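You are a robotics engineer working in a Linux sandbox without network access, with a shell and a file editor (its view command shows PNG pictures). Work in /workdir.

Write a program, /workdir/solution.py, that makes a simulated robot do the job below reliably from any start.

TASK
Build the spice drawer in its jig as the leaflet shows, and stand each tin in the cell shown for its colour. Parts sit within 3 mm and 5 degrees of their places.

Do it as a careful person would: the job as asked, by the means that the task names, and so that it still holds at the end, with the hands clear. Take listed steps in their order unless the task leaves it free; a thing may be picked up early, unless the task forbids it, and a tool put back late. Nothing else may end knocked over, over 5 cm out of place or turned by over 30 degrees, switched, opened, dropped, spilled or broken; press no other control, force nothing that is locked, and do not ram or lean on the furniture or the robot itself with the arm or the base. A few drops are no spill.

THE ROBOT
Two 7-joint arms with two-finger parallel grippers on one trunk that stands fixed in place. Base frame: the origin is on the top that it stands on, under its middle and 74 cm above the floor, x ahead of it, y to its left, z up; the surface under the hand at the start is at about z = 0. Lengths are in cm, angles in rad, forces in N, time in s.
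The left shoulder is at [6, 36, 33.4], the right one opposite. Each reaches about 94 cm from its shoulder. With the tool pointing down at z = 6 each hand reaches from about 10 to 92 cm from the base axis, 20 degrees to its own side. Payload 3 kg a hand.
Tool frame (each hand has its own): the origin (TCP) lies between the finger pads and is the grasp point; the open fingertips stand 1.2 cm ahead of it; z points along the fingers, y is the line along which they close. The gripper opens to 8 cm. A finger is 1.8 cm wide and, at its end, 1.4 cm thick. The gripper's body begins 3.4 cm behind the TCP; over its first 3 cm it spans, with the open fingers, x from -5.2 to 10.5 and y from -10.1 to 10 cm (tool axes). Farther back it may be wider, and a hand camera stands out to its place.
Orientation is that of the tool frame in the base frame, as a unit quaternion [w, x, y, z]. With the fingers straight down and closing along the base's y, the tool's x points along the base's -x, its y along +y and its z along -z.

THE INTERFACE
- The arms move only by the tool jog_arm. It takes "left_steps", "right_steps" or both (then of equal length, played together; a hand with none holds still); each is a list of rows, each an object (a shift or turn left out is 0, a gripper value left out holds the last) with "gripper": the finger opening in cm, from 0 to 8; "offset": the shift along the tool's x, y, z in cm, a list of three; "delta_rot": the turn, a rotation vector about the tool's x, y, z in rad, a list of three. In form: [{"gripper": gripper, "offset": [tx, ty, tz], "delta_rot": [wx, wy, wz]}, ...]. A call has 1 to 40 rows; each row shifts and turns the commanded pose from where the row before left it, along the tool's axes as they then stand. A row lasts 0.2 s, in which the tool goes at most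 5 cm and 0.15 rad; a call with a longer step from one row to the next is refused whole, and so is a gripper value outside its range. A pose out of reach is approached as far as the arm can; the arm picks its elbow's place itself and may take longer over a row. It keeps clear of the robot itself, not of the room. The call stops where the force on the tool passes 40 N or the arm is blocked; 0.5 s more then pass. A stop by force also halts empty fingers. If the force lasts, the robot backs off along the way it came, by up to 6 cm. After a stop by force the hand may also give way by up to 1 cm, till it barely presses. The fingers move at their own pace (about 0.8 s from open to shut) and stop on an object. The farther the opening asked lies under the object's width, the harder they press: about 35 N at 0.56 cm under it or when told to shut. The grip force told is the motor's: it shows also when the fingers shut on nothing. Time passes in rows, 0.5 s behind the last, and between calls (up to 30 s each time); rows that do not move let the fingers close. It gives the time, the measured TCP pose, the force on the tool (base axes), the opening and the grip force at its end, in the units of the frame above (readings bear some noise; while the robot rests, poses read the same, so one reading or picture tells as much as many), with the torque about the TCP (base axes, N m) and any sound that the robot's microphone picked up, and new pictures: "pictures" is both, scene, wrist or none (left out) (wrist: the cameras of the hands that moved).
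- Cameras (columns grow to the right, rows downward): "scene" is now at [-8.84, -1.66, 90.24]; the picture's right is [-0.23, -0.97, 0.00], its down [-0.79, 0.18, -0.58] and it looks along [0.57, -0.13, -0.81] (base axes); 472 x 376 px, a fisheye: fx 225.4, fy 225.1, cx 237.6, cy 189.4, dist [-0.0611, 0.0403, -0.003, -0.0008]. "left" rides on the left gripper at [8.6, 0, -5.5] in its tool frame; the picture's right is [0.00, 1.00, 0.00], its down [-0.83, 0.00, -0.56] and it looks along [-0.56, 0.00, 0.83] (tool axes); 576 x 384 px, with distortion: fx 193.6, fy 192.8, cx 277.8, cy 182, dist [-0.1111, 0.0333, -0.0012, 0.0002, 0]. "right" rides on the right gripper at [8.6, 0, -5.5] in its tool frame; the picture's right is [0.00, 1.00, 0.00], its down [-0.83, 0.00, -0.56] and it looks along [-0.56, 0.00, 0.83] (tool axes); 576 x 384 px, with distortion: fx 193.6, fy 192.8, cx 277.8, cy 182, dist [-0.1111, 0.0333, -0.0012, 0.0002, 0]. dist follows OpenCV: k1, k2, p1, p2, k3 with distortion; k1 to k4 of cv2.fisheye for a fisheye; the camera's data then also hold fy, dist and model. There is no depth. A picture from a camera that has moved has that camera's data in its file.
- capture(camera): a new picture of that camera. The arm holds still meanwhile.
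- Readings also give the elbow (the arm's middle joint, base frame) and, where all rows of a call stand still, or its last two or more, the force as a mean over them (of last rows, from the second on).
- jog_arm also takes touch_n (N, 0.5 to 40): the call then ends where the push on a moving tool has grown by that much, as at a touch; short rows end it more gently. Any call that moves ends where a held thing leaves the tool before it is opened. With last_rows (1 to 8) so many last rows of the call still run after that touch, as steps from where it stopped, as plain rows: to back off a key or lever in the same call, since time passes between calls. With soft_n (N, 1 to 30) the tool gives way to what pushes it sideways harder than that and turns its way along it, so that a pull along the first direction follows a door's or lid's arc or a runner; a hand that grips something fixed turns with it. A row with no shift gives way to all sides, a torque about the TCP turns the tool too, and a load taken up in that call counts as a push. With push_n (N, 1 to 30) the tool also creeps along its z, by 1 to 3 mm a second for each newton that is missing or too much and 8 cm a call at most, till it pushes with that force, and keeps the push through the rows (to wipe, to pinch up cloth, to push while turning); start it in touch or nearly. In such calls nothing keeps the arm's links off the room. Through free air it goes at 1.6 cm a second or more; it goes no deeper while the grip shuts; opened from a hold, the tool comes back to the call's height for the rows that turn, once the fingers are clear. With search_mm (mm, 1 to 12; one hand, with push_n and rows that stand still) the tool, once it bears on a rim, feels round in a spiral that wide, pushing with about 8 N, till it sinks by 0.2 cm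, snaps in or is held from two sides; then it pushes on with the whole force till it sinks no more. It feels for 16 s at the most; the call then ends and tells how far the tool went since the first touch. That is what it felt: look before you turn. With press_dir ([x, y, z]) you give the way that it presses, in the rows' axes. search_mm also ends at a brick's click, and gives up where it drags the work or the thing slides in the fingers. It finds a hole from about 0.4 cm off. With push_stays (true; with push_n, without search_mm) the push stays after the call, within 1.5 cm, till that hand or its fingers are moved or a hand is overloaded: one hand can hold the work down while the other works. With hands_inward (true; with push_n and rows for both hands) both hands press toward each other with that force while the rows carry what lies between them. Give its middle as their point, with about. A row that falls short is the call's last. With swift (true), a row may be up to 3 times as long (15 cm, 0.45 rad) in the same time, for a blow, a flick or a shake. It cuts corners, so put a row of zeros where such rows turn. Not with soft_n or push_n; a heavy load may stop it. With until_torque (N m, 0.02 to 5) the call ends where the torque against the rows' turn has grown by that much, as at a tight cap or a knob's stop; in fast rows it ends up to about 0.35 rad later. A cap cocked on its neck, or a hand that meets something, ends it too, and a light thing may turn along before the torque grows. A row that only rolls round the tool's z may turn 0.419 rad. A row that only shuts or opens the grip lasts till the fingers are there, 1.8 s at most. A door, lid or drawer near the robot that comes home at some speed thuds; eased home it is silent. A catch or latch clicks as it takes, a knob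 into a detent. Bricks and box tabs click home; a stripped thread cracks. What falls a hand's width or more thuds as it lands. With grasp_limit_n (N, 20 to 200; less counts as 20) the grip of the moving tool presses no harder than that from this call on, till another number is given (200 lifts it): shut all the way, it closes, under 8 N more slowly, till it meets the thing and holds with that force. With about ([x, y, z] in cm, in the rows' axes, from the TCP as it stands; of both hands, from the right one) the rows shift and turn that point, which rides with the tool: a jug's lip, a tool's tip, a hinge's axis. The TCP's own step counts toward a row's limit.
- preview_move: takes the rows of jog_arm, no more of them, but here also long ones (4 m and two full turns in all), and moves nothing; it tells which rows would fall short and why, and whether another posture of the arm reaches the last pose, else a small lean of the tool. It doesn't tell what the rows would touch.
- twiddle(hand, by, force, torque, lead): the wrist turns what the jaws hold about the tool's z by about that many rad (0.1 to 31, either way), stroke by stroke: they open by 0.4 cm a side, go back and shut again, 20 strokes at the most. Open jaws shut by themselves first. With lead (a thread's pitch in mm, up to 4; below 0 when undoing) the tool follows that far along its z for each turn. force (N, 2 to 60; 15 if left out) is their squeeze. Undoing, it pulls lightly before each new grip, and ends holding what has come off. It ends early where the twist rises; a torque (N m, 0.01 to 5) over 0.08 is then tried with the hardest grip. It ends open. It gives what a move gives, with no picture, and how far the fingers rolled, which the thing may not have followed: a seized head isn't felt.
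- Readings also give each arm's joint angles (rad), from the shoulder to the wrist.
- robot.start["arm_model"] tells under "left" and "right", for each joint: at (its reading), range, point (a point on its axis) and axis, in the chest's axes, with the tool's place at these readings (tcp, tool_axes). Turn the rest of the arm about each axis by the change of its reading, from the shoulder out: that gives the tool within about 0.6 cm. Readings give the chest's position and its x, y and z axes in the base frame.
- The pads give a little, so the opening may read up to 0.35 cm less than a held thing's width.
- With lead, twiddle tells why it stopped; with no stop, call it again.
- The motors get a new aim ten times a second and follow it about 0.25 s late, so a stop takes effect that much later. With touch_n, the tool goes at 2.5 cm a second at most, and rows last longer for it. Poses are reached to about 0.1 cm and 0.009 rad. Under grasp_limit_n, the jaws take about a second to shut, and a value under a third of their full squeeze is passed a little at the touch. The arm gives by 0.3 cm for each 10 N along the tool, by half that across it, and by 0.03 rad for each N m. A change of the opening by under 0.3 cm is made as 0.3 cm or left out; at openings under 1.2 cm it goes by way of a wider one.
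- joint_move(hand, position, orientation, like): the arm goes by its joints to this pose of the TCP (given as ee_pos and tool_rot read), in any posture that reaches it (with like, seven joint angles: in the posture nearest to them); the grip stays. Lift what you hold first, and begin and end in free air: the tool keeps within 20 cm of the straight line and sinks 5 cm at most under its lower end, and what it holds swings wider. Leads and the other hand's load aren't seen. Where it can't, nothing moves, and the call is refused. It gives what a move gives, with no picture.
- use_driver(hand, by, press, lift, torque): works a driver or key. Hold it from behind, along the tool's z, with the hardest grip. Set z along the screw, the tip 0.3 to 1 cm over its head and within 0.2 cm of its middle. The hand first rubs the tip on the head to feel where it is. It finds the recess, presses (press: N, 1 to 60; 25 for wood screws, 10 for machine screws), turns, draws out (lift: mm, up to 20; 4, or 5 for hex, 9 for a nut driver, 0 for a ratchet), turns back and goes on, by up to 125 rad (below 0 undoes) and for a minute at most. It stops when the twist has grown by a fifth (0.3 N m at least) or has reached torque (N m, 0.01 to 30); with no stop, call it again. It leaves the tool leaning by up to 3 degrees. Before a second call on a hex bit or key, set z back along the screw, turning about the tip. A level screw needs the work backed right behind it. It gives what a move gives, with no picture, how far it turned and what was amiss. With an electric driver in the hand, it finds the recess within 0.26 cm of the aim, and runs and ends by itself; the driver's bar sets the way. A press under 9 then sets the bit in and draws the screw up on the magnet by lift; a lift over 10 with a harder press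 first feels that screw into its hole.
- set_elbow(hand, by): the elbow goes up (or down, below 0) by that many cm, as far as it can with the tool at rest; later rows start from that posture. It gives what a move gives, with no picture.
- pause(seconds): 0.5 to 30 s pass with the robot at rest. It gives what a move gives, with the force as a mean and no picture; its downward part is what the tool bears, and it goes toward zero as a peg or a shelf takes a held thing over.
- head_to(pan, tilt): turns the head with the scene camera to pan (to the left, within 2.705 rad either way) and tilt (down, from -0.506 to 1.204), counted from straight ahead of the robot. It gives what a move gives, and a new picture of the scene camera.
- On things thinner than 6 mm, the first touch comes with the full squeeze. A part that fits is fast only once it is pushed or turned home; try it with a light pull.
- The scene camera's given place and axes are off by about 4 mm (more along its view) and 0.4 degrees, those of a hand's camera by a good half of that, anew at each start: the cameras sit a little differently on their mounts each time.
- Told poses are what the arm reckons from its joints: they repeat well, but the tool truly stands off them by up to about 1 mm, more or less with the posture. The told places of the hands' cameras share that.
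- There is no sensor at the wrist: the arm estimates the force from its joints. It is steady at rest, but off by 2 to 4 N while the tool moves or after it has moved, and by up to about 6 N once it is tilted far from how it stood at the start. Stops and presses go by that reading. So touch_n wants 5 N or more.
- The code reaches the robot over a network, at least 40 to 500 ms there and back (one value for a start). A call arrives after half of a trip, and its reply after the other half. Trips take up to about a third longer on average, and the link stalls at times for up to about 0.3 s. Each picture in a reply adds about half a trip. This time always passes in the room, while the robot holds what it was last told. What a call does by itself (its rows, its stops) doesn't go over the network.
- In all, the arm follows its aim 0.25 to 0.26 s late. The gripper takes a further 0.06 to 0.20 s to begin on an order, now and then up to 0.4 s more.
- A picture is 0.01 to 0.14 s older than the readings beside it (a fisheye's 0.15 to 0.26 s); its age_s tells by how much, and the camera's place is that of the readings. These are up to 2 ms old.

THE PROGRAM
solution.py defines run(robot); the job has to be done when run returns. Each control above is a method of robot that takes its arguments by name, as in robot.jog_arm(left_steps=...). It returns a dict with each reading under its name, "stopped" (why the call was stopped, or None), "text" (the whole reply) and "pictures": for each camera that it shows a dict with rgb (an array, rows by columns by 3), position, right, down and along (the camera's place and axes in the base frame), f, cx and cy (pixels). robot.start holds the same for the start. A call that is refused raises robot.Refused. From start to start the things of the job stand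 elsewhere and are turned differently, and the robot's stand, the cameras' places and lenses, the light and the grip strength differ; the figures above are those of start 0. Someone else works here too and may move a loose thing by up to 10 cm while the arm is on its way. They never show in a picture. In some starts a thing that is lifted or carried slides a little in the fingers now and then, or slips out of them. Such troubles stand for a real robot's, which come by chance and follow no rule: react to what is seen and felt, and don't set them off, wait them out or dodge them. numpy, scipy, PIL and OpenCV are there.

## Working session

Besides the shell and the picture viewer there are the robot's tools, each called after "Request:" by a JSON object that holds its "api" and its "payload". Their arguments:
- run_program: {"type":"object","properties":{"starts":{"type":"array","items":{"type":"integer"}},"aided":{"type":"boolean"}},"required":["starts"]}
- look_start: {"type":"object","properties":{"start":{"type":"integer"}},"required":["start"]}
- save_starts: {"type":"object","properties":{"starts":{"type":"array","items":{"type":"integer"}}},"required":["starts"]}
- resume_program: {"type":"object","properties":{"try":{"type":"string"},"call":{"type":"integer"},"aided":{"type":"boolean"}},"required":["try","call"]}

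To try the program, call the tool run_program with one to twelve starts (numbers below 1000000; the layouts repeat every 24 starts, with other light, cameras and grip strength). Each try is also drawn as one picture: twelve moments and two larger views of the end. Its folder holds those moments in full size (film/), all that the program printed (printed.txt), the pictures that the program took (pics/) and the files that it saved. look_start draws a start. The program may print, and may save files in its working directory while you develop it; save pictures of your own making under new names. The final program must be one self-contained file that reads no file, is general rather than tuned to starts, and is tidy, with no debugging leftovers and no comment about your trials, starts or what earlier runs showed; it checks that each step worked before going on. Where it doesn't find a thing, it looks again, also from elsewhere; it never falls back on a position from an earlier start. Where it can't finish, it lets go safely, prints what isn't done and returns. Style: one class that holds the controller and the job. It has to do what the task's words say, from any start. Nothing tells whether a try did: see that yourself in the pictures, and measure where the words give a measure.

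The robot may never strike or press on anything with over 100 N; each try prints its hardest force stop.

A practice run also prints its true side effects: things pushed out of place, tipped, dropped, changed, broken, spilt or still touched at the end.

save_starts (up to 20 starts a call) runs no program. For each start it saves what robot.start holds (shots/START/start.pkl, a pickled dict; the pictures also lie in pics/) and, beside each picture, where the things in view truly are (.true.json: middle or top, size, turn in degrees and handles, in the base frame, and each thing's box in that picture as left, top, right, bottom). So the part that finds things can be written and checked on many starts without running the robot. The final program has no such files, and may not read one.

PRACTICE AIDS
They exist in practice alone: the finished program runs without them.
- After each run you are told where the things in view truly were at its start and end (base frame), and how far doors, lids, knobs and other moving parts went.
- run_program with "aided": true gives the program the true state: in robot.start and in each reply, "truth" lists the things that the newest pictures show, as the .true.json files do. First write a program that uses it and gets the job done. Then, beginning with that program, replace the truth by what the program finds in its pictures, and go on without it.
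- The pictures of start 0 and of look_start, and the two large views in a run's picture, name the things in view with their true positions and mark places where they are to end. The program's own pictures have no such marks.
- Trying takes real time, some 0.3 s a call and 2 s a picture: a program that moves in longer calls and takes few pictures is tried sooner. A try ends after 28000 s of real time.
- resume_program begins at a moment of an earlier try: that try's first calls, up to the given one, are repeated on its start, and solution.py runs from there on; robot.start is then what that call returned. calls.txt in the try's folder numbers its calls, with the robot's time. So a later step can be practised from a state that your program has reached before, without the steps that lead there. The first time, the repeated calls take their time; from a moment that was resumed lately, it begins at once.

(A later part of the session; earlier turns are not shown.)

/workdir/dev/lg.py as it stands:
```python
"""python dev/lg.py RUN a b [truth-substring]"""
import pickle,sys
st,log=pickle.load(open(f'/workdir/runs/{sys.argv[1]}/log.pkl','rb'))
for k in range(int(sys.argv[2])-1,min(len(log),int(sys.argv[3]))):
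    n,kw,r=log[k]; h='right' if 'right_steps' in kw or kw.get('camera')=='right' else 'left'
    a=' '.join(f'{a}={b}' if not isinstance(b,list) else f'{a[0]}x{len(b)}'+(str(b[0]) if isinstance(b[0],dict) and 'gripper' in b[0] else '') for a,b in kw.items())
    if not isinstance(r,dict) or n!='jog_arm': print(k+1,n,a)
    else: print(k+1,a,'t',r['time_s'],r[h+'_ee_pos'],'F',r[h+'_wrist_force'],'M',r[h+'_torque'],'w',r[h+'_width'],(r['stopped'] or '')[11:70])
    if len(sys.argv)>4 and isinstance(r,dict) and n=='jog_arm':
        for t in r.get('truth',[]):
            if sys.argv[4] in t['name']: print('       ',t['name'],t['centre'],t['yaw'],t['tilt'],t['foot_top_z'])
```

Request:
{"api": "run_program", "payload": {"starts": [141,142,143,144,145,146,147,148,149,150,151,152]}}

```text
start 141: the program ran to its end; ended at 1033 s after 607 calls; force stops 1, the hardest at 40 N; side effects: none; picture: runs/066_start141/film.png
truly, at the start (base frame, cm): drawer side middle [37.1, 28.5, 3.2], turned 0.0 degrees; drawer side middle [37.1, 32.2, 3.2], turned 0.0 degrees; drawer back middle [37.5, 35.9, 3.2], turned 0.0 degrees; long divider middle [37.5, 39.6, 2.4], turned 0.0 degrees; long divider middle [37.5, 43.3, 2.4], turned 0.0 degrees; short divider middle [29.0, 47.0, 2.4], turned 0.0 degrees; short divider middle [29.0, 50.7, 2.4], turned 0.0 degrees; short divider middle [45.9, 47.0, 2.4], turned 0.0 degrees; short divider middle [45.9, 50.7, 2.4], turned 0.0 degrees; paprika tin middle [21.0, -34.4, 3.5], turned -82.0 degrees; sage tin middle [49.3, -25.8, 3.5], turned -26.0 degrees; turmeric tin middle [14.9, -2.9, 3.5], turned -167.0 degrees; pepper tin middle [34.2, -29.4, 3.5], turned 30.0 degrees; mace tin middle [39.6, -21.3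, 3.5], turned -121.0 degrees; juniper tin middle [58.2, -28.1, 3.5], turned -109.0 degrees; salt tin middle [30.2, -15.0, 3.5], turned -162.0 degrees
truly, at the end (base frame, cm): drawer side middle [39.5, 22.3, 3.4], turned 0.0 degrees; drawer side middle [39.5, -8.3, 3.4], turned 0.0 degrees; drawer back middle [47.5, 6.9, 3.4], turned -90.0 degrees; long divider middle [41.1, 7.0, 2.6], turned -90.0 degrees; long divider middle [35.1, 7.0, 2.6], turned -90.0 degrees; short divider middle [40.6, 10.0, 2.6], turned 0.0 degrees; short divider middle [40.6, 16.0, 2.6], turned 0.0 degrees; short divider middle [40.6, -2.0, 2.6], turned 0.0 degrees; short divider middle [40.6, 4.0, 2.6], turned 0.0 degrees; paprika tin middle [44.2, 19.0, 4.3], turned 99.0 degrees; sage tin middle [44.3, 13.0, 4.3], turned 14.0 degrees; turmeric tin middle [44.2, 7.0, 4.3], turned 153.0 degrees; pepper tin middle [44.2, 1.1, 4.3], turned 60.0 degrees; mace tin middle [44.2, -5.0, 4.3], turned -101.0 degrees; juniper tin middle [38.2, 19.0, 4.3], turned -59.0 degrees; salt tin middle [38.2, 13.0, 4.3], turned -141.0 degrees
END|9|10|cpu 138||#434 tin 5 has slipped out of the fin|#545 tin 9 has slipped out of the fin

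start 142: the program ran to its end; ended at 897 s after 574 calls; force stops 0; side effects: none; picture: runs/066_start142/film.png
truly, at the start (base frame, cm): drawer side middle [37.1, 28.5, 3.2], turned 0.0 degrees; drawer side middle [37.1, 32.2, 3.2], turned 0.0 degrees; drawer back middle [37.5, 35.9, 3.2], turned 0.0 degrees; long divider middle [37.5, 39.6, 2.4], turned 0.0 degrees; long divider middle [37.5, 43.3, 2.4], turned 0.0 degrees; short divider middle [29.0, 47.0, 2.4], turned 0.0 degrees; short divider middle [29.0, 50.7, 2.4], turned 0.0 degrees; short divider middle [45.9, 47.0, 2.4], turned 0.0 degrees; short divider middle [45.9, 50.7, 2.4], turned 0.0 degrees; paprika tin middle [28.5, -21.1, 3.5], turned 135.0 degrees; sage tin middle [59.3, -29.1, 3.5], turned -12.0 degrees; turmeric tin middle [38.3, -28.0, 3.5], turned -87.0 degrees; pepper tin middle [19.2, 5.3, 3.5], turned 20.0 degrees; mace tin middle [44.8, -19.5, 3.5], turned 89.0 degrees; juniper tin middle [44.2, -40.0, 3.5], turned 8.0 degrees; salt tin middle [45.2, -27.6, 3.5], turned 71.0 degrees
truly, at the end (base frame, cm): drawer side middle [39.5, 22.3, 3.4], turned 0.0 degrees; drawer side middle [39.5, -8.3, 3.4], turned 0.0 degrees; drawer back middle [47.5, 6.9, 3.4], turned -90.0 degrees; long divider middle [41.2, 6.9, 2.6], turned -90.0 degrees; long divider middle [35.2, 7.0, 2.6], turned -90.0 degrees; short divider middle [40.6, 10.0, 2.6], turned 0.0 degrees; short divider middle [40.6, 15.9, 2.6], turned 0.0 degrees; short divider middle [40.6, -2.0, 2.6], turned 0.0 degrees; short divider middle [40.6, 4.0, 2.6], turned 0.0 degrees; paprika tin middle [44.2, 19.1, 4.3], turned 85.0 degrees; sage tin middle [44.1, 13.0, 4.3], turned 42.0 degrees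; turmeric tin middle [44.2, 7.0, 4.3], turned -47.0 degrees; pepper tin middle [44.2, 0.9, 4.3], turned -9.0 degrees; mace tin middle [44.1, -5.0, 4.3], turned 109.0 degrees; juniper tin middle [38.1, 18.9, 4.3], turned 78.0 degrees; salt tin middle [38.1, 12.9, 4.3], turned 121.0 degrees
END|9|10|cpu 130||#358 tin 2 is not where it was

start 143: the program ran to its end; ended at 1208 s after 707 calls; force stops 0; side effects: none; picture: runs/066_start143/film.png
truly, at the start (base frame, cm): drawer side middle [37.1, 28.5, 3.2], turned 0.0 degrees; drawer side middle [37.1, 32.2, 3.2], turned 0.0 degrees; drawer back middle [37.5, 35.9, 3.2], turned 0.0 degrees; long divider middle [37.5, 39.6, 2.4], turned 0.0 degrees; long divider middle [37.5, 43.3, 2.4], turned 0.0 degrees; short divider middle [29.0, 47.0, 2.4], turned 0.0 degrees; short divider middle [29.0, 50.7, 2.4], turned 0.0 degrees; short divider middle [45.9, 47.0, 2.4], turned 0.0 degrees; short divider middle [45.9, 50.7, 2.4], turned 0.0 degrees; paprika tin middle [30.6, -19.1, 3.5], turned 11.0 degrees; sage tin middle [43.3, -44.3, 3.5], turned 45.0 degrees; turmeric tin middle [14.8, -17.6, 3.5], turned 92.0 degrees; pepper tin middle [17.0, -26.0, 3.5], turned -171.0 degrees; mace tin middle [56.2, -36.6, 3.5], turned -53.0 degrees; juniper tin middle [46.6, -19.9, 3.5], turned 33.0 degrees; salt tin middle [16.6, 2.0, 3.5], turned -80.0 degrees
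truly, at the end (base frame, cm): drawer side middle [39.5, 22.3, 3.4], turned 0.0 degrees; drawer side middle [39.5, -8.3, 3.4], turned 0.0 degrees; drawer back middle [47.5, 6.9, 3.4], turned -90.0 degrees; long divider middle [41.2, 7.0, 2.6], turned -90.0 degrees; long divider middle [35.2, 7.1, 2.6], turned -90.0 degrees; short divider middle [40.6, 10.1, 2.6], turned -1.0 degrees; short divider middle [40.6, 16.0, 2.6], turned -1.0 degrees; short divider middle [40.6, -1.9, 2.6], turned -1.0 degrees; short divider middle [40.6, 4.0, 2.6], turned -1.0 degrees; paprika tin middle [44.1, 18.9, 4.3], turned 51.0 degrees; sage tin middle [44.1, 13.1, 4.3], turned 105.0 degrees; turmeric tin middle [44.1, 7.0, 4.3], turned 103.0 degrees; pepper tin middle [44.0, 1.1, 4.3], turned -99.0 degrees; mace tin middle [44.1, -5.0, 4.3], turned -12.0 degrees; juniper tin middle [38.1, 19.0, 4.3], turned 93.0 degrees; salt tin middle [38.1, 13.0, 4.3], turned -130.0 degrees
END|9|10|cpu 113||#227 short 1 does not go into its slo|#679 tin 10 does not stay in the midd

start 144: the program ran to its end; ended at 904 s after 539 calls; force stops 0; side effects: none; picture: runs/066_start144/film.png
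truly, at the start (base frame, cm): drawer side middle [37.1, 38.5, 3.2], turned 0.0 degrees; drawer side middle [37.1, 42.2, 3.2], turned 0.0 degrees; drawer back middle [37.5, 45.9, 3.2], turned 0.0 degrees; long divider middle [37.5, 49.6, 2.4], turned 0.0 degrees; long divider middle [37.5, 53.3, 2.4], turned 0.0 degrees; short divider middle [29.0, 57.0, 2.4], turned 0.0 degrees; short divider middle [29.0, 60.7, 2.4], turned 0.0 degrees; short divider middle [45.9, 57.0, 2.4], turned 0.0 degrees; short divider middle [45.9, 60.7, 2.4], turned 0.0 degrees; paprika tin middle [32.3, -7.1, 3.5], turned -70.0 degrees; sage tin middle [9.0, -9.4, 3.5], turned 18.0 degrees; turmeric tin middle [13.5, 5.2, 3.5], turned 130.0 degrees; pepper tin middle [22.1, -30.0, 3.5], turned -4.0 degrees; mace tin middle [36.5, -25.0, 3.5], turned 91.0 degrees; juniper tin middle [37.3, -18.2, 3.5], turned 11.0 degrees; salt tin middle [16.0, 21.6, 3.5], turned 71.0 degrees
truly, at the end (base frame, cm): drawer side middle [39.5, 32.3, 3.4], turned 0.0 degrees; drawer side middle [39.5, 1.7, 3.4], turned 0.0 degrees; drawer back middle [47.5, 17.0, 3.4], turned -90.0 degrees; long divider middle [41.1, 17.0, 2.6], turned -90.0 degrees; long divider middle [35.1, 17.0, 2.6], turned -90.0 degrees; short divider middle [40.6, 20.0, 2.6], turned 0.0 degrees; short divider middle [40.5, 26.0, 2.6], turned 0.0 degrees; short divider middle [40.6, 8.0, 2.6], turned 0.0 degrees; short divider middle [40.6, 14.0, 2.6], turned 0.0 degrees; paprika tin middle [44.2, 29.0, 4.3], turned -20.0 degrees; sage tin middle [44.3, 23.1, 4.3], turned -133.0 degrees; turmeric tin middle [44.2, 17.0, 4.3], turned 89.0 degrees; pepper tin middle [44.1, 11.0, 4.3], turned 155.0 degrees; mace tin middle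 [44.2, 4.9, 4.3], turned 121.0 degrees; juniper tin middle [38.1, 29.0, 4.3], turned 41.0 degrees; salt tin middle [38.2, 22.8, 4.3], turned 42.0 degrees
END|9|10|cpu 98|

start 145: the program ran to its end; ended at 1145 s after 634 calls; force stops 1, the hardest at 40 N; side effects: none; picture: runs/066_start145/film.png
truly, at the start (base frame, cm): drawer side middle [37.1, 28.5, 3.2], turned 0.0 degrees; drawer side middle [37.1, 32.2, 3.2], turned 0.0 degrees; drawer back middle [37.5, 35.9, 3.2], turned 0.0 degrees; long divider middle [37.5, 39.6, 2.4], turned 0.0 degrees; long divider middle [37.5, 43.3, 2.4], turned 0.0 degrees; short divider middle [29.0, 47.0, 2.4], turned 0.0 degrees; short divider middle [29.0, 50.7, 2.4], turned 0.0 degrees; short divider middle [45.9, 47.0, 2.4], turned 0.0 degrees; short divider middle [45.9, 50.7, 2.4], turned 0.0 degrees; paprika tin middle [20.1, -41.9, 3.5], turned 85.0 degrees; sage tin middle [15.9, -25.6, 3.5], turned -27.0 degrees; turmeric tin middle [24.8, -21.4, 3.5], turned -140.0 degrees; pepper tin middle [8.2, -10.8, 3.5], turned -40.0 degrees; mace tin middle [47.9, -21.3, 3.5], turned -63.0 degrees; juniper tin middle [33.1, -36.3, 3.5], turned -25.0 degrees; salt tin middle [40.1, -19.5, 3.5], turned -18.0 degrees
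truly, at the end (base frame, cm): drawer side middle [39.6, 22.3, 3.4], turned 0.0 degrees; drawer side middle [39.5, -8.3, 3.4], turned 0.0 degrees; drawer back middle [47.6, 6.9, 3.4], turned -90.0 degrees; long divider middle [41.2, 7.0, 2.6], turned -90.0 degrees; long divider middle [35.2, 7.0, 2.6], turned -90.0 degrees; short divider middle [40.6, 9.9, 2.6], turned 0.0 degrees; short divider middle [40.7, 15.9, 2.6], turned 0.0 degrees; short divider middle [40.6, -2.0, 2.6], turned 0.0 degrees; short divider middle [40.6, 4.0, 2.6], turned 0.0 degrees; paprika tin middle [44.3, 18.9, 4.3], turned -66.0 degrees; sage tin middle [44.2, 13.0, 4.3], turned 96.0 degrees; turmeric tin middle [44.3, 7.1, 4.3], turned -80.0 degrees; pepper tin middle [44.3, 1.0, 4.3], turned -104.0 degrees; mace tin middle [44.2, -5.0, 4.3], turned -63.0 degrees; juniper tin middle [38.2, 18.9, 4.3], turned 65.0 degrees; salt tin middle [38.2, 13.0, 4.3], turned 9.0 degrees
END|9|10|cpu 148||#284 short 3 has slipped out of the f|#525 tin 7 is not where it was

start 146: the program ran to its end; ended at 1155 s after 562 calls; force stops 0; side effects: none; picture: runs/066_start146/film.png
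truly, at the start (base frame, cm): drawer side middle [37.1, 28.5, 3.2], turned 0.0 degrees; drawer side middle [37.1, 32.2, 3.2], turned 0.0 degrees; drawer back middle [37.5, 35.9, 3.2], turned 0.0 degrees; long divider middle [37.5, 39.6, 2.4], turned 0.0 degrees; long divider middle [37.5, 43.3, 2.4], turned 0.0 degrees; short divider middle [29.0, 47.0, 2.4], turned 0.0 degrees; short divider middle [29.0, 50.7, 2.4], turned 0.0 degrees; short divider middle [45.9, 47.0, 2.4], turned 0.0 degrees; short divider middle [45.9, 50.7, 2.4], turned 0.0 degrees; paprika tin middle [28.0, -36.7, 3.5], turned -134.0 degrees; sage tin middle [59.5, -24.4, 3.5], turned -97.0 degrees; turmeric tin middle [18.9, -12.3, 3.5], turned -73.0 degrees; pepper tin middle [20.2, -4.6, 3.5], turned -21.0 degrees; mace tin middle [42.9, -44.6, 3.5], turned -119.0 degrees; juniper tin middle [40.0, -19.8, 3.5], turned 16.0 degrees; salt tin middle [20.0, 12.7, 3.5], turned 116.0 degrees
truly, at the end (base frame, cm): drawer side middle [39.6, 22.3, 3.4], turned 0.0 degrees; drawer side middle [39.5, -8.3, 3.4], turned 0.0 degrees; drawer back middle [47.6, 6.9, 3.4], turned -90.0 degrees; long divider middle [41.2, 7.0, 2.6], turned -90.0 degrees; long divider middle [35.2, 7.0, 2.6], turned -90.0 degrees; short divider middle [40.7, 10.0, 2.6], turned 0.0 degrees; short divider middle [40.6, 16.0, 2.6], turned 0.0 degrees; short divider middle [40.6, -2.0, 2.6], turned 0.0 degrees; short divider middle [40.7, 4.0, 2.6], turned 0.0 degrees; paprika tin middle [44.2, 19.0, 4.3], turned 46.0 degrees; sage tin middle [44.3, 13.0, 4.3], turned -56.0 degrees; turmeric tin middle [44.2, 7.0, 4.3], turned -63.0 degrees; pepper tin middle [44.3, 1.0, 4.3], turned -41.0 degrees; mace tin middle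 [44.2, -5.0, 4.3], turned -69.0 degrees; juniper tin middle [38.2, 19.0, 4.3], turned 56.0 degrees; salt tin middle [38.2, 13.0, 4.3], turned -154.0 degrees
END|9|10|cpu 106|

start 147: the program ran to its end; ended at 927 s after 569 calls; force stops 1, the hardest at 40 N; side effects: none; picture: runs/066_start147/film.png
truly, at the start (base frame, cm): drawer side middle [37.1, 38.5, 3.2], turned 0.0 degrees; drawer side middle [37.1, 42.2, 3.2], turned 0.0 degrees; drawer back middle [37.5, 45.9, 3.2], turned 0.0 degrees; long divider middle [37.5, 49.6, 2.4], turned 0.0 degrees; long divider middle [37.5, 53.3, 2.4], turned 0.0 degrees; short divider middle [29.0, 57.0, 2.4], turned 0.0 degrees; short divider middle [29.0, 60.7, 2.4], turned 0.0 degrees; short divider middle [45.9, 57.0, 2.4], turned 0.0 degrees; short divider middle [45.9, 60.7, 2.4], turned 0.0 degrees; paprika tin middle [45.0, -23.8, 3.5], turned -83.0 degrees; sage tin middle [34.3, -33.7, 3.5], turned -7.0 degrees; turmeric tin middle [15.3, -22.8, 3.5], turned 59.0 degrees; pepper tin middle [10.6, 13.7, 3.5], turned -29.0 degrees; mace tin middle [46.1, -12.4, 3.5], turned -100.0 degrees; juniper tin middle [61.2, -13.9, 3.5], turned 146.0 degrees; salt tin middle [26.4, -5.6, 3.5], turned -109.0 degrees
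truly, at the end (base frame, cm): drawer side middle [39.6, 32.3, 3.4], turned 0.0 degrees; drawer side middle [39.7, 1.7, 3.4], turned 0.0 degrees; drawer back middle [47.6, 17.0, 3.4], turned -90.0 degrees; long divider middle [41.3, 17.0, 2.6], turned -90.0 degrees; long divider middle [35.3, 16.9, 2.6], turned -90.0 degrees; short divider middle [40.7, 20.0, 2.6], turned 0.0 degrees; short divider middle [40.7, 26.0, 2.6], turned 0.0 degrees; short divider middle [40.8, 8.0, 2.6], turned 0.0 degrees; short divider middle [40.8, 14.0, 2.6], turned 0.0 degrees; paprika tin middle [44.3, 29.0, 4.3], turned -33.0 degrees; sage tin middle [44.3, 22.9, 4.3], turned 144.0 degrees; turmeric tin middle [44.4, 16.9, 4.3], turned 178.0 degrees; pepper tin middle [44.2, 11.0, 4.3], turned -59.0 degrees; mace tin middle [44.3, 5.0, 4.3], turned -80.0 degrees; juniper tin middle [38.3, 29.0, 4.3], turned -174.0 degrees; salt tin middle [38.3, 23.0, 4.3], turned -99.0 degrees
END|9|10|cpu 110||#285 short 3 does not go into its slo

start 148: the program ran to its end; ended at 975 s after 576 calls; force stops 0; side effects: none; picture: runs/066_start148/film.png
truly, at the start (base frame, cm): drawer side middle [37.1, 28.5, 3.2], turned 0.0 degrees; drawer side middle [37.1, 32.2, 3.2], turned 0.0 degrees; drawer back middle [37.5, 35.9, 3.2], turned 0.0 degrees; long divider middle [37.5, 39.6, 2.4], turned 0.0 degrees; long divider middle [37.5, 43.3, 2.4], turned 0.0 degrees; short divider middle [29.0, 47.0, 2.4], turned 0.0 degrees; short divider middle [29.0, 50.7, 2.4], turned 0.0 degrees; short divider middle [45.9, 47.0, 2.4], turned 0.0 degrees; short divider middle [45.9, 50.7, 2.4], turned 0.0 degrees; paprika tin middle [43.0, -38.4, 3.5], turned 115.0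 degrees; sage tin middle [7.8, -14.3, 3.5], turned 70.0 degrees; turmeric tin middle [19.9, 13.0, 3.5], turned -162.0 degrees; pepper tin middle [43.1, -27.4, 3.5], turned -135.0 degrees; mace tin middle [31.5, -27.2, 3.5], turned 11.0 degrees; juniper tin middle [23.1, -28.5, 3.5], turned 91.0 degrees; salt tin middle [52.0, -32.1, 3.5], turned 9.0 degrees
truly, at the end (base frame, cm): drawer side middle [39.5, 22.3, 3.4], turned 0.0 degrees; drawer side middle [39.5, -8.3, 3.4], turned 0.0 degrees; drawer back middle [47.5, 7.0, 3.4], turned -90.0 degrees; long divider middle [41.2, 6.9, 2.6], turned -90.0 degrees; long divider middle [35.2, 6.9, 2.6], turned -90.0 degrees; short divider middle [40.6, 10.0, 2.6], turned 0.0 degrees; short divider middle [40.6, 15.9, 2.6], turned 0.0 degrees; short divider middle [40.6, -2.0, 2.6], turned 0.0 degrees; short divider middle [40.6, 4.0, 2.6], turned 0.0 degrees; paprika tin middle [44.2, 19.1, 4.3], turned 164.0 degrees; sage tin middle [44.1, 12.9, 4.3], turned 130.0 degrees; turmeric tin middle [44.1, 7.0, 4.3], turned -172.0 degrees; pepper tin middle [44.1, 1.1, 4.3], turned -105.0 degrees; mace tin middle [44.1, -5.0, 4.3], turned 60.0 degrees; juniper tin middle [38.0, 19.1, 4.3], turned 139.0 degrees; salt tin middle [38.1, 12.9, 4.3], turned 70.0 degrees
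END|9|10|cpu 102|

start 149: the program ran to its end; ended at 1065 s after 622 calls; force stops 0; side effects: none; picture: runs/066_start149/film.png
truly, at the start (base frame, cm): drawer side middle [37.1, 23.5, 3.2], turned 0.0 degrees; drawer side middle [37.1, 27.2, 3.2], turned 0.0 degrees; drawer back middle [37.5, 30.9, 3.2], turned 0.0 degrees; long divider middle [37.5, 34.6, 2.4], turned 0.0 degrees; long divider middle [37.5, 38.3, 2.4], turned 0.0 degrees; short divider middle [29.0, 42.0, 2.4], turned 0.0 degrees; short divider middle [29.0, 45.7, 2.4], turned 0.0 degrees; short divider middle [45.9, 42.0, 2.4], turned 0.0 degrees; short divider middle [45.9, 45.7, 2.4], turned 0.0 degrees; paprika tin middle [24.6, -23.5, 3.5], turned 174.0 degrees; sage tin middle [50.2, -25.2, 3.5], turned -146.0 degrees; pepper tin middle [7.1, -12.6, 3.5], turned -89.0 degrees; mace tin middle [25.2, -36.3, 3.5], turned -158.0 degrees; juniper tin middle [40.1, -43.1, 3.5], turned 139.0 degrees; salt tin middle [38.9, -19.9, 3.5], turned -80.0 degrees; cloves tin middle [18.1, -9.6, 3.5], turned 18.0 degrees
truly, at the end (base frame, cm): drawer side middle [39.6, 17.3, 3.4], turned 0.0 degrees; drawer side middle [39.6, -13.4, 3.4], turned 0.0 degrees; drawer back middle [47.6, 1.9, 3.4], turned -90.0 degrees; long divider middle [41.3, 2.0, 2.6], turned -90.0 degrees; long divider middle [35.3, 2.0, 2.6], turned -90.0 degrees; short divider middle [40.7, 5.0, 2.6], turned 0.0 degrees; short divider middle [40.7, 11.0, 2.6], turned 0.0 degrees; short divider middle [40.7, -7.0, 2.6], turned 0.0 degrees; short divider middle [40.7, -1.0, 2.6], turned 0.0 degrees; paprika tin middle [44.2, 13.9, 4.3], turned 134.0 degrees; sage tin middle [44.3, 8.0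, 4.3], turned -106.0 degrees; turmeric tin middle [18.3, -37.5, 3.5], turned -5.0 degrees; pepper tin middle [7.1, -12.6, 3.5], turned -89.0 degrees; mace tin middle [25.2, -36.3, 3.5], turned -158.0 degrees; juniper tin middle [40.1, -43.1, 3.5], turned 139.0 degrees; salt tin middle [38.9, -19.9, 3.5], turned -80.0 degrees
END|9|2|cpu 252||#380 right hand does not get to its g|#386 tin 3 is where no hand can take |#418 right hand does not get to its g|#424 tin 3 is where no hand can take |#455 tin 3 is where no hand can take |#483 right hand does not get to its g|#489 tin 3 is where no hand can take |#521 right hand does not get to its g|#527 tin 3 is where no hand can take |#559 right hand does not get to its g|#565 tin 3 is where no hand can take |#597 right hand does not get to its g

start 150: the program ran to its end; ended at 1130 s after 639 calls; force stops 0; side effects: none; picture: runs/066_start150/film.png
truly, at the start (base frame, cm): drawer side middle [37.1, 18.5, 3.2], turned 0.0 degrees; drawer side middle [37.1, 22.2, 3.2], turned 0.0 degrees; drawer back middle [37.5, 25.9, 3.2], turned 0.0 degrees; long divider middle [37.5, 29.6, 2.4], turned 0.0 degrees; long divider middle [37.5, 33.3, 2.4], turned 0.0 degrees; short divider middle [29.0, 37.0, 2.4], turned 0.0 degrees; short divider middle [29.0, 40.7, 2.4], turned 0.0 degrees; short divider middle [45.9, 37.0, 2.4], turned 0.0 degrees; short divider middle [45.9, 40.7, 2.4], turned 0.0 degrees; paprika tin middle [37.5, -55.6, 3.5], turned 14.0 degrees; sage tin middle [48.4, -52.8, 3.5], turned 61.0 degrees; turmeric tin middle [9.8, -10.8, 3.5], turned 91.0 degrees; pepper tin middle [41.3, -32.2, 3.5], turned -156.0 degrees; mace tin middle [22.1, -47.5, 3.5], turned 97.0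 degrees; juniper tin middle [20.7, -30.0, 3.5], turned -160.0 degrees; salt tin middle [29.1, -25.1, 3.5], turned -96.0 degrees
truly, at the end (base frame, cm): drawer side middle [39.7, 12.2, 3.4], turned 0.0 degrees; drawer side middle [39.6, -18.4, 3.4], turned 0.0 degrees; drawer back middle [47.6, -3.1, 3.4], turned -90.0 degrees; long divider middle [41.3, -3.1, 2.6], turned -90.0 degrees; long divider middle [35.3, -3.1, 2.6], turned -90.0 degrees; short divider middle [40.8, -0.1, 2.6], turned 0.0 degrees; short divider middle [40.8, 5.9, 2.6], turned 0.0 degrees; short divider middle [40.7, -12.1, 2.6], turned 0.0 degrees; short divider middle [40.7, -6.1, 2.6], turned 0.0 degrees; paprika tin middle [44.4, 9.0, 4.3], turned 93.0 degrees; sage tin middle [44.3, 3.0, 4.3], turned 122.0 degrees; turmeric tin middle [44.3, -3.0, 4.3], turned -160.0 degrees; pepper tin middle [44.2, -9.1, 4.3], turned -126.0 degrees; mace tin middle [44.2, -15.1, 4.3], turned 167.0 degrees; juniper tin middle [38.3, 9.0, 4.3], turned -60.0 degrees; salt tin middle [38.3, 2.9, 4.3], turned -46.0 degrees
END|9|10|cpu 132||#238 short 2 has slipped out of the f

start 151: the program ran to its end; ended at 1495 s after 809 calls; force stops 0; side effects: none; picture: runs/066_start151/film.png
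truly, at the start (base frame, cm): drawer side middle [37.1, 48.5, 3.2], turned 0.0 degrees; drawer side middle [37.1, 52.2, 3.2], turned 0.0 degrees; drawer back middle [37.5, 55.9, 3.2], turned 0.0 degrees; long divider middle [37.5, 59.6, 2.4], turned 0.0 degrees; long divider middle [37.5, 63.3, 2.4], turned 0.0 degrees; short divider middle [29.0, 67.0, 2.4], turned 0.0 degrees; short divider middle [29.0, 70.7, 2.4], turned 0.0 degrees; short divider middle [45.9, 67.0, 2.4], turned 0.0 degrees; short divider middle [45.9, 70.7, 2.4], turned 0.0 degrees; paprika tin middle [5.3, 13.3, 3.5], turned 154.0 degrees; sage tin middle [15.9, 20.1, 3.5], turned -121.0 degrees; turmeric tin middle [40.0, 3.4, 3.5], turned -106.0 degrees; pepper tin middle [30.7, -3.4, 3.5], turned -117.0 degrees; mace tin middle [39.3, -9.5, 3.5], turned -112.0 degrees; juniper tin middle [46.9, -22.3, 3.5], turned -55.0 degrees; salt tin middle [25.1, -21.3, 3.5], turned 122.0 degrees
truly, at the end (base frame, cm): drawer side middle [39.5, 42.4, 3.4], turned 0.0 degrees; drawer side middle [39.6, 11.8, 3.4], turned 0.0 degrees; drawer back middle [47.5, 27.0, 3.4], turned -90.0 degrees; long divider middle [41.2, 27.1, 2.6], turned -90.0 degrees; long divider middle [35.2, 27.1, 2.6], turned -90.0 degrees; short divider middle [40.6, 30.1, 2.6], turned -1.0 degrees; short divider middle [40.6, 36.1, 2.6], turned -1.0 degrees; short divider middle [40.7, 18.1, 2.6], turned -1.0 degrees; short divider middle [40.7, 24.1, 2.6], turned 0.0 degrees; paprika tin middle [44.4, 39.0, 4.3], turned 164.0 degrees; sage tin middle [44.2, 33.2, 4.3], turned -160.0 degrees; turmeric tin middle [44.2, 27.1, 4.3], turned -41.0 degrees; pepper tin middle [44.2, 21.1, 4.3], turned -117.0 degrees; mace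 tin middle [44.2, 15.0, 4.3], turned -103.0 degrees; juniper tin middle [38.2, 39.0, 4.3], turned -98.0 degrees; salt tin middle [38.0, 33.2, 4.3], turned 132.0 degrees
END|9|10|cpu 226||#92 right side has slipped out of th|#418 tin 3 has slipped out of the fin|#455 tin 3 has been moved aside|#499 tin 3 lies on the table and may |#618 tin 6 has slipped out of the fin

start 152: the program ran to its end; ended at 1028 s after 1128 calls; force stops 0; side effects: none; picture: runs/066_start152/film.png
truly, at the start (base frame, cm): drawer side middle [32.1, 28.5, 3.2], turned 0.0 degrees; drawer side middle [32.1, 32.2, 3.2], turned 0.0 degrees; drawer back middle [32.5, 35.9, 3.2], turned 0.0 degrees; long divider middle [32.5, 39.6, 2.4], turned 0.0 degrees; long divider middle [32.5, 43.3, 2.4], turned 0.0 degrees; short divider middle [24.0, 47.0, 2.4], turned 0.0 degrees; short divider middle [24.0, 50.7, 2.4], turned 0.0 degrees; short divider middle [40.9, 47.0, 2.4], turned 0.0 degrees; short divider middle [40.9, 50.7, 2.4], turned 0.0 degrees; paprika tin middle [29.8, -40.1, 3.5], turned -147.0 degrees; sage tin middle [32.3, -26.2, 3.5], turned -134.0 degrees; turmeric tin middle [23.9, -17.5, 3.5], turned -119.0 degrees; pepper tin middle [43.1, -41.5, 3.5], turned -125.0 degrees; mace tin middle [4.9, -22.8, 3.5], turned 28.0 degrees; juniper tin middle [52.3, -26.1, 3.5], turned 46.0 degrees; salt tin middle [14.3, 0.4, 3.5], turned -86.0 degrees
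truly, at the end (base frame, cm): drawer side middle [34.5, 22.3, 3.4], turned 0.0 degrees; drawer side middle [34.6, -8.3, 3.4], turned 0.0 degrees; drawer back middle [42.5, 7.0, 3.4], turned -90.0 degrees; long divider middle [36.2, 7.0, 2.6], turned -90.0 degrees; long divider middle [30.2, 7.0, 2.6], turned -90.0 degrees; short divider middle [35.6, 10.0, 2.6], turned 0.0 degrees; short divider middle [35.6, 16.0, 2.6], turned 0.0 degrees; short divider middle [35.6, -2.0, 2.6], turned 0.0 degrees; short divider middle [35.6, 4.0, 2.6], turned 0.0 degrees; paprika tin middle [39.2, 19.0, 4.3], turned -56.0 degrees; sage tin middle [39.3, 13.1, 4.3], turned -84.0 degrees; turmeric tin middle [39.2, 7.0, 4.3], turned -89.0 degrees; pepper tin middle [39.2, 1.0, 4.3], turned -65.0 degrees; mace tin middle [39.1, -5.0, 4.3], turned 107.0 degrees; juniper tin middle [33.1, 19.0, 4.3], turned 155.0 degrees; salt tin middle [33.2, 13.2, 4.3], turned -56.0 degrees
END|9|10|cpu 138||#473 left hand does not get to its go|#955 tin 5 cannot be carried anywhere
```

```bash
cd /workdir; sed -n 2p runs/066_start149/trace.txt; sed -n 2p runs/060_start125/trace.txt;  sed -n 2p runs/043_start101/trace.txt; awk '/seated short divider 4/{on=1} on' runs/066_start149/trace.txt | cut -c1-170 | head -70; grep -A3 "PLAN tin for cell 3" runs/060_start125/trace.txt runs/043_start101/trace.txt | cut -c1-200
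```

```text
   tins [ 24.5 -23.5] [ 50.  -25.3] [ 18.1 -37.5] [  6.9 -12.6] [ 25.  -36.3] [ 39.9 -43.1] [ 38.7 -20.1] [18.1 -9.7] [ 50.6 -35. ] [ 40.9 -34.3]
   tins [ 24.6 -23.6] [ 50.2 -25.5] [ 18.2 -37.6] [  7.1 -12.5] [ 25.1 -36.4] [ 40.  -43.1] [ 38.9 -20.2] [18.1 -9.9] [ 50.7 -35.1] [ 41.1 -34.5]
   tins [ 24.6 -23.6] [ 50.1 -25.3] [ 18.3 -37.5] [  7.  -12.7] [ 25.1 -36.3] [ 40. -43.] [ 38.8 -20. ] [18.1 -9.8] [ 50.7 -35. ] [ 41.1 -34.3]
  #329 seated short divider 4  t 614.1
#332 PLAN tin for cell 1 [ 24.47 -23.53   0.  ] left [62.33 -1.27  6.89  0.92 -0.55  0.  ] open 5.6 strain 0.31 1
  #333 tin left [ 24.43 -23.58   0.  ] moved [-0.04 -0.05] merit 0.60 inJ  
  #336 took left w 3.67 tool in thing [  -0.03    0.      6.79   -0.   -259.16   -0.  ]
  #338 over [44.27 13.88  0.81] [44.24 -0.52 14.24 -0.52 -0.56 -0.  ]
  #342 STOP stopped in row 8 (left hand): the force on the tool changed by as much as was asked; the commanded pose now li [44.15, 13.89, 7.58] [-1.5, 0.4, -0.8]
  #345 tin left [44.19 13.75  0.78] moved [ 0.   -0.14] merit 0.58 inJ [-0.01 -0.12] 
#350 PLAN tin for cell 2 [ 49.97 -25.29  -0.  ] right [45.25  0.24  6.6   0.46 -0.    0.  ] open 5.6 strain 0.00 1
  #351 tin right [ 50.07 -25.25   0.02] moved [0.1  0.04] merit 0.70 inJ  
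  #354 took right w 3.67 tool in thing [ -0.02   0.     6.65   0.   314.16   0.  ]
  #356 over [44.19  7.87  0.77] [58.17  0.86 13.87  0.54  0.   -0.01]
  #360 STOP stopped in row 10 (right hand): the force on the tool changed by as much as was asked; the commanded pose now  [44.22, 7.84, 7.46] [-1.3, 2.2, 0.3]
  #363 tin right [44.27  7.95  0.77] moved [0.02 0.08] merit 0.62 inJ [0.01 0.07] 
  #364 preview row 27: the arm would meet the robot's body; short by 2.2 cm and 0.0 r
  #365 preview row 37: the arm would meet the robot's body; short by 2.2 cm and 0.0 r
  #367 preview row 28: the arm would meet the robot's body; short by 2.1 cm and 0.0 r
  #368 preview row 38: the arm would meet the robot's body; short by 2.1 cm and 0.0 r
  #372 preview row 25: the arm would meet the other arm; short by 4.1 cm and 0.0 rad;
  #373 preview row 22: the arm would meet the other arm; short by 4.1 cm and 0.0 rad;
  #374 preview row 23: the arm would meet the other arm; short by 2.0 cm and 0.0 rad;
  #375 preview row 19: the arm would meet the other arm; short by 0.7 cm and 0.0 rad;
  #376 preview row 14: the arm would meet the robot's body; short by 0.9 cm and 0.035
#380 TROUBLE the right hand does not get to its goal merit 0.62
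  #381 preview row 23: the arm would meet the robot's body; short by 0.7 cm and 0.017
  #382 preview row 21: the arm would meet the robot's body; short by 1.8 cm and 0.052
  #383 preview row 1: the arm would meet the robot's body; short by 5.0 cm and 0.087 
  #384 preview row 1: the arm would meet the robot's body; short by 5.0 cm and 0.087 
  #385 preview row 1: the arm would meet the robot's body; short by 5.0 cm and 0.087 
  #386 preview row 1: the arm would meet the robot's body; short by 5.0 cm and 0.087 
#386 TROUBLE the tin for cell 3 is where no hand can take it merit 0.62
#403 MATCH tin for cell 3 [ 18.11 -37.54] merit 0.82 [ 18.15 -37.5    3.51] yaw 0 tilt 1 
  #404 preview row 14: the arm would meet the robot's body; short by 2.6 cm and 0.0 r
  #405 preview row 31: the arm would meet the robot's body; short by 2.6 cm and 0.0 r
  #406 preview row 14: the arm would meet the robot's body; short by 0.7 cm and 0.0 r
  #407 preview row 31: the arm would meet the robot's body; short by 0.6 cm and 0.0 r
  #410 preview row 24: the arm would meet the other arm; short by 2.1 cm and 0.0 rad;
  #411 preview row 21: the arm would meet the other arm; short by 2.1 cm and 0.0 rad;
  #412 preview row 22: the arm would meet the other arm; short by 1.0 cm and 0.0 rad;
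  #413 preview row 19: the arm would meet the other arm; short by 2.1 cm and 0.0 rad;
  #414 preview row 14: the arm would meet the robot's body; short by 0.9 cm and 0.035
#418 TROUBLE the right hand does not get to its goal merit 0.37
  #419 preview row 23: the arm would meet the robot's body; short by 0.7 cm and 0.017
  #420 preview row 21: the arm would meet the robot's body; short by 1.8 cm and 0.052
  #421 preview row 1: the arm would meet the robot's body; short by 4.9 cm and 0.087 
  #422 preview row 1: the arm would meet the robot's body; short by 4.9 cm and 0.087 
  #423 preview row 1: the arm would meet the robot's body; short by 4.9 cm and 0.087 
  #424 preview row 1: the arm would meet the robot's body; short by 4.9 cm and 0.087 
#424 TROUBLE the tin for cell 3 is where no hand can take it merit 0.37
#441 MATCH tin for cell 3 [ 18.15 -37.5 ] merit 0.80 [ 18.12 -37.49   3.46] yaw 93 tilt 1 
  #442 preview row 13: the arm would meet the robot's body; short by 0.3 cm and 0.0 r
  #443 preview row 31: the arm would meet the robot's body; short by 2.6 cm and 0.0 r
  #444 preview row 14: the arm would meet the robot's body; short by 1.1 cm and 0.0 r
  #445 preview row 31: the arm would meet the robot's body; short by 1.0 cm and 0.0 r
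  #448 preview row 24: the arm would meet the other arm; short by 2.1 cm and 0.0 rad;
  #449 preview row 21: the arm would meet the other arm; short by 2.1 cm and 0.0 rad;
  #450 preview row 22: the arm would meet the other arm; short by 1.1 cm and 0.0 rad;
  #451 preview row 19: the arm would meet the other arm; short by 2.1 cm and 0.0 rad;
  #452 preview row 15: the arm would meet the robot's body; short by 1.7 cm and 0.052
  #453 preview row 29: the arm would meet the robot's body; short by 2.6 cm and 0.052
  #454 preview row 35: the arm would meet the robot's body; short by 0.3 cm and 0.0 r
  #455 preview row 29: the arm would meet the robot's body; short by 0.3 cm and 0.0 r
#455 TROUBLE the tin for cell 3 is where no hand can take it merit 0.44
#468 MATCH tin for cell 3 [ 18.12 -37.49] merit 0.79 [ 18.15 -37.5    3.52] yaw 0 tilt 1 
  #469 preview row 14: the arm would meet the robot's body; short by 2.6 cm and 0.0 r
  #470 preview row 31: the arm would meet the robot's body; short by 2.6 cm and 0.0 r
  #471 preview row 14: the arm would meet the robot's body; short by 0.8 cm and 0.0 r
  #472 preview row 31: the arm would meet the robot's body; short by 0.7 cm and 0.0 r
  #475 preview row 24: the arm would meet the other arm; short by 2.1 cm and 0.0 rad;
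  #476 preview row 21: the arm would meet the other arm; short by 2.1 cm and 0.0 rad;
  #477 preview row 22: the arm would meet the other arm; short by 1.0 cm and 0.0 rad;
runs/060_start125/trace.txt:#403 PLAN tin for cell 3 [ 18.22 -37.61  -0.  ] right [12.31 -0.13  6.78  0.13 -1.05 -0.  ] open 5.6 strain 0.09 1
runs/060_start125/trace.txt-  #404 tin right [ 18.13 -37.74   0.01] moved [-0.09 -0.14] merit 0.50 inJ  
runs/060_start125/trace.txt-  #407 took right w 3.68 tool in thing [  -0.03    0.      6.76   -0.   -209.16   -0.  ]
runs/060_start125/trace.txt-  #412 over [ 57.75 -28.02  -0.14] [52.44  0.15 13.21 -0.85 -1.05  0.  ]
--
runs/060_start125/trace.txt:#420 PLAN tin for cell 3 [ 57.75 -28.02  -0.14] right [52.35  0.15  6.46  0.55  0.    0.  ] open 5.6 strain 0.00 1
runs/060_start125/trace.txt-  #421 tin right [ 57.98 -28.15  -0.1 ] moved [ 0.23 -0.14] merit 0.59 inJ  
runs/060_start125/trace.txt-  #424 took right w 3.71 tool in thing [  0.02   0.     6.58   0.   314.16   0.  ]
runs/060_start125/trace.txt-  #426 over [44.21  2.05  0.68] [54.04  0.78 13.8   0.44 -0.    0.  ]
--
runs/043_start101/trace.txt:#448 PLAN tin for cell 3 [ 18.26 -37.54  -0.  ] right [12.38 -0.13  6.78  0.13 -1.05 -0.  ] open 5.6 strain 0.09 1
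runs/043_start101/trace.txt-  #449 tin right [ 18.14 -37.65   0.01] moved [-0.12 -0.12] merit 0.50 inJ  
runs/043_start101/trace.txt-  #452 took right w 3.67 tool in thing [  -0.04    0.      6.8    -0.   -209.16   -0.  ]
runs/043_start101/trace.txt-  #456 over [ 57.81 -28.12  -0.03] [52.47  0.15 13.42 -0.84 -1.05  0.01]
--
runs/043_start101/trace.txt:#464 PLAN tin for cell 3 [ 57.81 -28.12  -0.03] right [52.43  0.15  6.57  0.55  0.    0.  ] open 5.6 strain 0.00 1
runs/043_start101/trace.txt-  #465 tin right [ 57.9  -28.33   0.02] moved [ 0.09 -0.21] merit 0.63 inJ  
runs/043_start101/trace.txt-  #468 took right w 3.71 tool in thing [ -0.01   0.     6.61   0.   314.16   0.  ]
runs/043_start101/trace.txt-  #470 over [44.2   1.92  0.77] [53.9   0.78 13.87  0.44  0.   -0.  ]
```

```bash
cd /workdir; awk '/PLAN tin for cell 4/{on=1} /PLAN tin for cell 6/{on=0} on' runs/066_start152/trace.txt | grep -v preview | cut -c1-170 | head -50; awk '/PLAN tin for cell 10/{on=1} on' runs/066_start143/trace.txt | grep -v preview | cut -c1-170
```

```text
#447 PLAN tin for cell 4 [ 42.89 -41.45  -0.  ] right [37.28 -0.15  6.6   0.5  -0.   -0.  ] open 5.6 strain 0.00 1
  #448 tin right [ 42.98 -41.53   0.  ] moved [ 0.09 -0.08] merit 0.68 inJ  
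  #451 took right w 3.7 tool in thing [ -0.03   0.     6.6    0.   314.16   0.  ]
  #453 over [39.17  1.01  0.71] [49.72  0.84 13.85  0.55 -0.    0.  ]
  #457 STOP stopped in row 9 (right hand): the force on the tool changed by as much as was asked; the commanded pose now l [39.2, 1.01, 7.4] [0.2, -0.7, 0.7]
  #460 tin right [39.26  1.19  0.69] moved [0.1  0.17] merit 0.60 inJ [0.09 0.18] 
  #463 took right w 3.7 tool in thing [  0.02   0.     6.64   0.   314.16   0.  ]
  #467 tin right [39.19  1.07  0.67] moved [0.02 0.06] merit 0.55 inJ [0.05 0.07] 
#473 TROUBLE the left hand does not get to its goal merit 0.55
#513 PLAN tin for cell 5 [  4.83 -22.75  -0.  ] left [58.76 -1.59  6.89  0.02  0.55 -0.  ] open 5.6 strain 0.71 8
  #514 tin left [  5.   -22.95   0.05] moved [ 0.17 -0.2 ] merit 0.65 inJ  
  #517 took left w 3.7 tool in thing [ -0.01   0.     6.9    0.   259.16   0.  ]
#955 TROUBLE the tin for cell 5 cannot be carried anywhere merit 0.65
  #987 over [ 40.74 -39.    -0.17] [82.71 -1.14 13.16  0.08  0.55 -0.  ]
  #990 STOP stopped in row 10 (left hand): the force on the tool changed by as much as was asked; the commanded pose now l [40.78, -39.0, 6.91] [2.0, -1.4, -0.1]
#999 PLAN tin for cell 5 [ 40.74 -39.    -0.17] right [34.86 -0.09  6.43  0.44  0.    0.  ] open 5.6 strain 0.00 1
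  #1000 tin right [ 40.72 -38.83  -0.11] moved [-0.02  0.17] merit 0.55 inJ  
  #1003 took right w 3.71 tool in thing [ -0.02   0.     6.58   0.   314.16   0.  ]
  #1005 over [39.13 -5.    0.69] [45.44  0.75 13.93  0.47  0.   -0.  ]
  #1009 STOP stopped in row 8 (right hand): the force on the tool changed by as much as was asked; the commanded pose now l [39.09, -5.0, 7.22] [0.7, -0.7, -0.8]
  #1012 tin right [39.11 -4.92  0.71] moved [-0.01  0.02] merit 0.66 inJ [-0.07  0.03] 
#632 PLAN tin for cell 10 [ 20.66 -33.17  -0.  ] right [14.94  0.19  6.88 -0.02 -0.8   0.  ] open 5.6 strain 0.34 1
  #633 tin right [ 20.73 -33.1    0.  ] moved [0.08 0.07] merit 0.65 inJ  
  #636 took right w 3.7 tool in thing [  -0.03    0.      6.85   -0.   -234.16   -0.  ]
  #638 over [38.17 -4.85  0.7 ] [44.85  0.77 14.12 -1.64 -0.8   0.  ]
  #642 STOP stopped in row 8 (right hand): the force on the tool changed by as much as was asked; the commanded pose now l [38.39, -4.78, 7.67] [-1.8, -1.3, 1.4]
  #645 tin right [38.57 -4.63  0.71] moved [0.13 0.15] merit 0.60 inJ [0.15 0.13] 
  #648 took right w 3.74 tool in thing [  -0.02    0.      6.9    -0.   -234.16   -0.  ]
  #652 tin right [38.63 -4.69  0.67] moved [0.2  0.07] merit 0.56 inJ [0.17 0.11] 
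  #655 took right w 3.74 tool in thing [  -0.02    0.      6.89   -0.   -234.16   -0.  ]
  #659 tin right [38.62 -4.6   0.7 ] moved [0.17 0.2 ] merit 0.57 inJ [0.18 0.2 ] 
  #662 took right w 3.74 tool in thing [   0.      0.      6.91   -0.   -234.16   -0.  ]
  #666 tin right [38.64 -4.56  0.67] moved [0.19 0.24] merit 0.57 inJ [0.21 0.2 ] 
  #669 took right w 3.74 tool in thing [   0.05    0.      6.86   -0.   -234.16   -0.  ]
  #673 tin right [38.66 -4.65  0.69] moved [0.23 0.11] merit 0.59 inJ [0.22 0.13] 
  #676 took right w 3.7 tool in thing [  -0.      0.      6.97   -0.   -234.16   -0.  ]
#679 TROUBLE the tin for cell 10 does not stay in the middle of its cell merit 0.59
#682 PLAN tin for cell 10 [38.43 -4.78  0.68] right [45.02  0.77  7.28  0.28  0.    0.  ] open 4.6 strain 0.01 1
  #683 tin right [38.37 -4.68  0.72] moved [-0.06  0.1 ] merit 0.56 inJ [0.17 0.17] 
  #686 took right w 3.74 tool in thing [ -0.05   0.     6.55   0.   314.16   0.  ]
  #690 tin right [38.13 -4.78  0.71] moved [-0.07  0.07] merit 0.54 inJ [-0.04  0.1 ] 
#705 INSPECT 1:0.12 1:0.09 1:0.10 1:0.09 1:0.08 1:0.09 1:0.10 1:0.09 1:0.07 1:0.09
The drawer is built and filled.
```

```bash
cd /workdir; cat dev/jq.py; python dev/lg.py 066_start149 376 381 | cut -c1-250; python dev/jq.py 066_start149 right 362 370 371 377 378 379 380;  grep -B12 "PLAN tin for cell 3 \[ 18" runs/060_start125/trace.txt | cut -c1-150; python dev/lg.py 060_start125 394 404 | cut -c1-200; python dev/jq.py 060_start125 right 402 403
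```

```text
"""jq.py RUN hand a b: joints, pose, text of calls"""
import sys,pickle,numpy as np
st,log=pickle.load(open(f'/workdir/runs/{sys.argv[1]}/log.pkl','rb')); h=sys.argv[2]
for k in map(int,sys.argv[3:]):
    n,kw,r=log[k-1]
    if isinstance(r,str): print(k,n,r[:200]); continue
    if n=='preview_move': print(k,n,len(kw.get(h+'_steps',[])),r['text'][:330].replace('\n',' ')); continue
    if h+'_ee_pos' not in r: continue
    print(k,n,r[h+'_ee_pos'],r[h+'_tool_rot'],r[h+'_joint angles'],r['text'].split('\n')[0][:200])
376 preview_move rx18
377 rx1{'gripper': 4.6} t 686.5 [30.09, -61.95, 35.13] F [-0.3, 1.8, 2.1] M [-0.14, -0.04, 0.09] w 4.58 
378 rx17 t 690.7 [20.18, -38.75, 18.82] F [-2.1, 3.6, -0.8] M [-0.29, -0.15, 0.13] w 4.58 
379 rx3 t 691.7 [20.18, -38.77, 18.83] F [-2.1, 3.6, -0.8] M [-0.29, -0.15, 0.14] w 4.58 
380 rx2 t 692.8 [20.18, -38.77, 18.83] F [-2.1, 3.6, -0.8] M [-0.3, -0.14, 0.13] w 4.58 
381 preview_move rx25
362 jog_arm [44.18, 7.82, 12.39] [0.002, -0.643, 0.766, 0.0] [0.634, 0.412, 0.22, 2.108, -0.152, 0.628, -0.438] time_s: 673.6
370 preview_move 29 every row is in reach
371 jog_arm [30.1, -61.95, 35.13] [0.003, 0.246, 0.969, -0.001] [-0.382, -0.681, -0.391, 2.609, -0.26, 1.182, -0.096] time_s: 683.9
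377 jog_arm [30.09, -61.95, 35.13] [0.002, 0.245, 0.969, -0.001] [-0.382, -0.681, -0.391, 2.609, -0.262, 1.183, -0.096] time_s: 686.5
378 jog_arm [20.18, -38.75, 18.82] [-0.312, 0.445, 0.822, 0.169] [-1.155, -0.764, 0.712, 3.032, 0.6, 1.574, -0.051] time_s: 690.7
379 jog_arm [20.18, -38.77, 18.83] [-0.312, 0.446, 0.822, 0.168] [-1.155, -0.764, 0.71, 3.032, 0.599, 1.574, -0.049] time_s: 691.7
380 jog_arm [20.18, -38.77, 18.83] [-0.312, 0.446, 0.822, 0.168] [-1.155, -0.764, 0.71, 3.032, 0.599, 1.574, -0.049] time_s: 692.8
  #380 preview row 21: the arm would meet the other arm; short by 0.4 cm and 0.0 rad;
  #381 preview row 23: the arm would meet the other arm; short by 3.0 cm and 0.0 rad;
  #382 preview row 20: the arm would meet the other arm; short by 4.1 cm and 0.0 rad;
  #383 preview row 15: the arm would meet the robot's body; short by 1.4 cm and 0.052
  #384 preview row 29: the arm would meet the robot's body; short by 2.3 cm and 0.052
  #385 preview row 34: the arm would meet the robot's body; short by 2.5 cm and 0.0 r
  #386 preview row 28: the arm would meet the robot's body; short by 2.4 cm and 0.0 r
#389 PLAN tin for cell 5 [ 25.1  -36.38  -0.  ] right [19.09 -0.02  6.88  0.37 -0.8  -0.  ] open 5.6 strain 0.01 1
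  #390 tin right [ 25.13 -36.44   0.  ] moved [ 0.03 -0.07] merit 0.67 inJ  
  #393 took right w 3.69 tool in thing [   0.05    0.      6.9    -0.   -234.16   -0.  ]
  #395 over [ 57.67 -44.02  -0.16] [52.27 -0.16 13.17  0.5  -0.8  -0.  ]
  #398 STOP stopped in row 8 (right hand): the force on the tool changed by as much as was asked; the commanded pose now l [57.74, -43.97, 6.9] [1.9, 
#403 PLAN tin for cell 3 [ 18.22 -37.61  -0.  ] right [12.31 -0.13  6.78  0.13 -1.05 -0.  ] open 5.6 strain 0.09 1
394 preview_move rx23
395 rx22 t 750.9 [57.63, -44.2, 13.17] F [2.6, 0.1, -0.6] M [-0.06, 0.24, -0.2] w 3.69 
396 rx2 t 752.1 [57.75, -44.0, 12.74] F [2.7, -0.1, 0.5] M [-0.1, 0.16, -0.2] w 3.69 
397 rx10 touch_n=10 t 755.0 [57.66, -44.0, 7.98] F [3.3, 0.5, 0.6] M [0.13, 0.1, -0.02] w 3.69 
398 rx11 touch_n=7 t 757.4 [57.74, -43.97, 6.9] F [1.9, -1.0, 1.9] M [0.25, 0.17, -0.11] w 3.69 row 8 (right hand): the force on the tool changed by as muc
399 rx1{'gripper': 5.6} t 758.7 [57.64, -44.01, 6.89] F [2.5, -1.2, 1.0] M [0.21, 0.16, -0.15] w 5.59 
400 rx4 t 760.4 [57.68, -43.99, 11.89] F [2.6, -0.8, 1.0] M [0.2, 0.09, -0.16] w 5.59 
401 preview_move rx16
402 rx1{'gripper': 5.6} t 762.1 [57.7, -43.99, 11.86] F [2.6, -0.7, 1.0] M [0.2, 0.09, -0.16] w 5.59 
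403 rx15 t 766.2 [18.15, -37.68, 11.91] F [2.5, -0.7, 1.0] M [0.03, 0.25, -0.41] w 5.59 
404 capture camera=right
402 jog_arm [57.7, -43.99, 11.86] [-0.383, -0.158, 0.908, -0.066] [0.049, 0.668, -0.112, 1.676, -0.22, 1.55, -0.319] time_s: 762.1
403 jog_arm [18.15, -37.68, 11.91] [-0.505, -0.001, 0.863, -0.004] [0.068, 0.009, -0.122, 2.885, -0.056, 1.306, -0.012] time_s: 766.2
```

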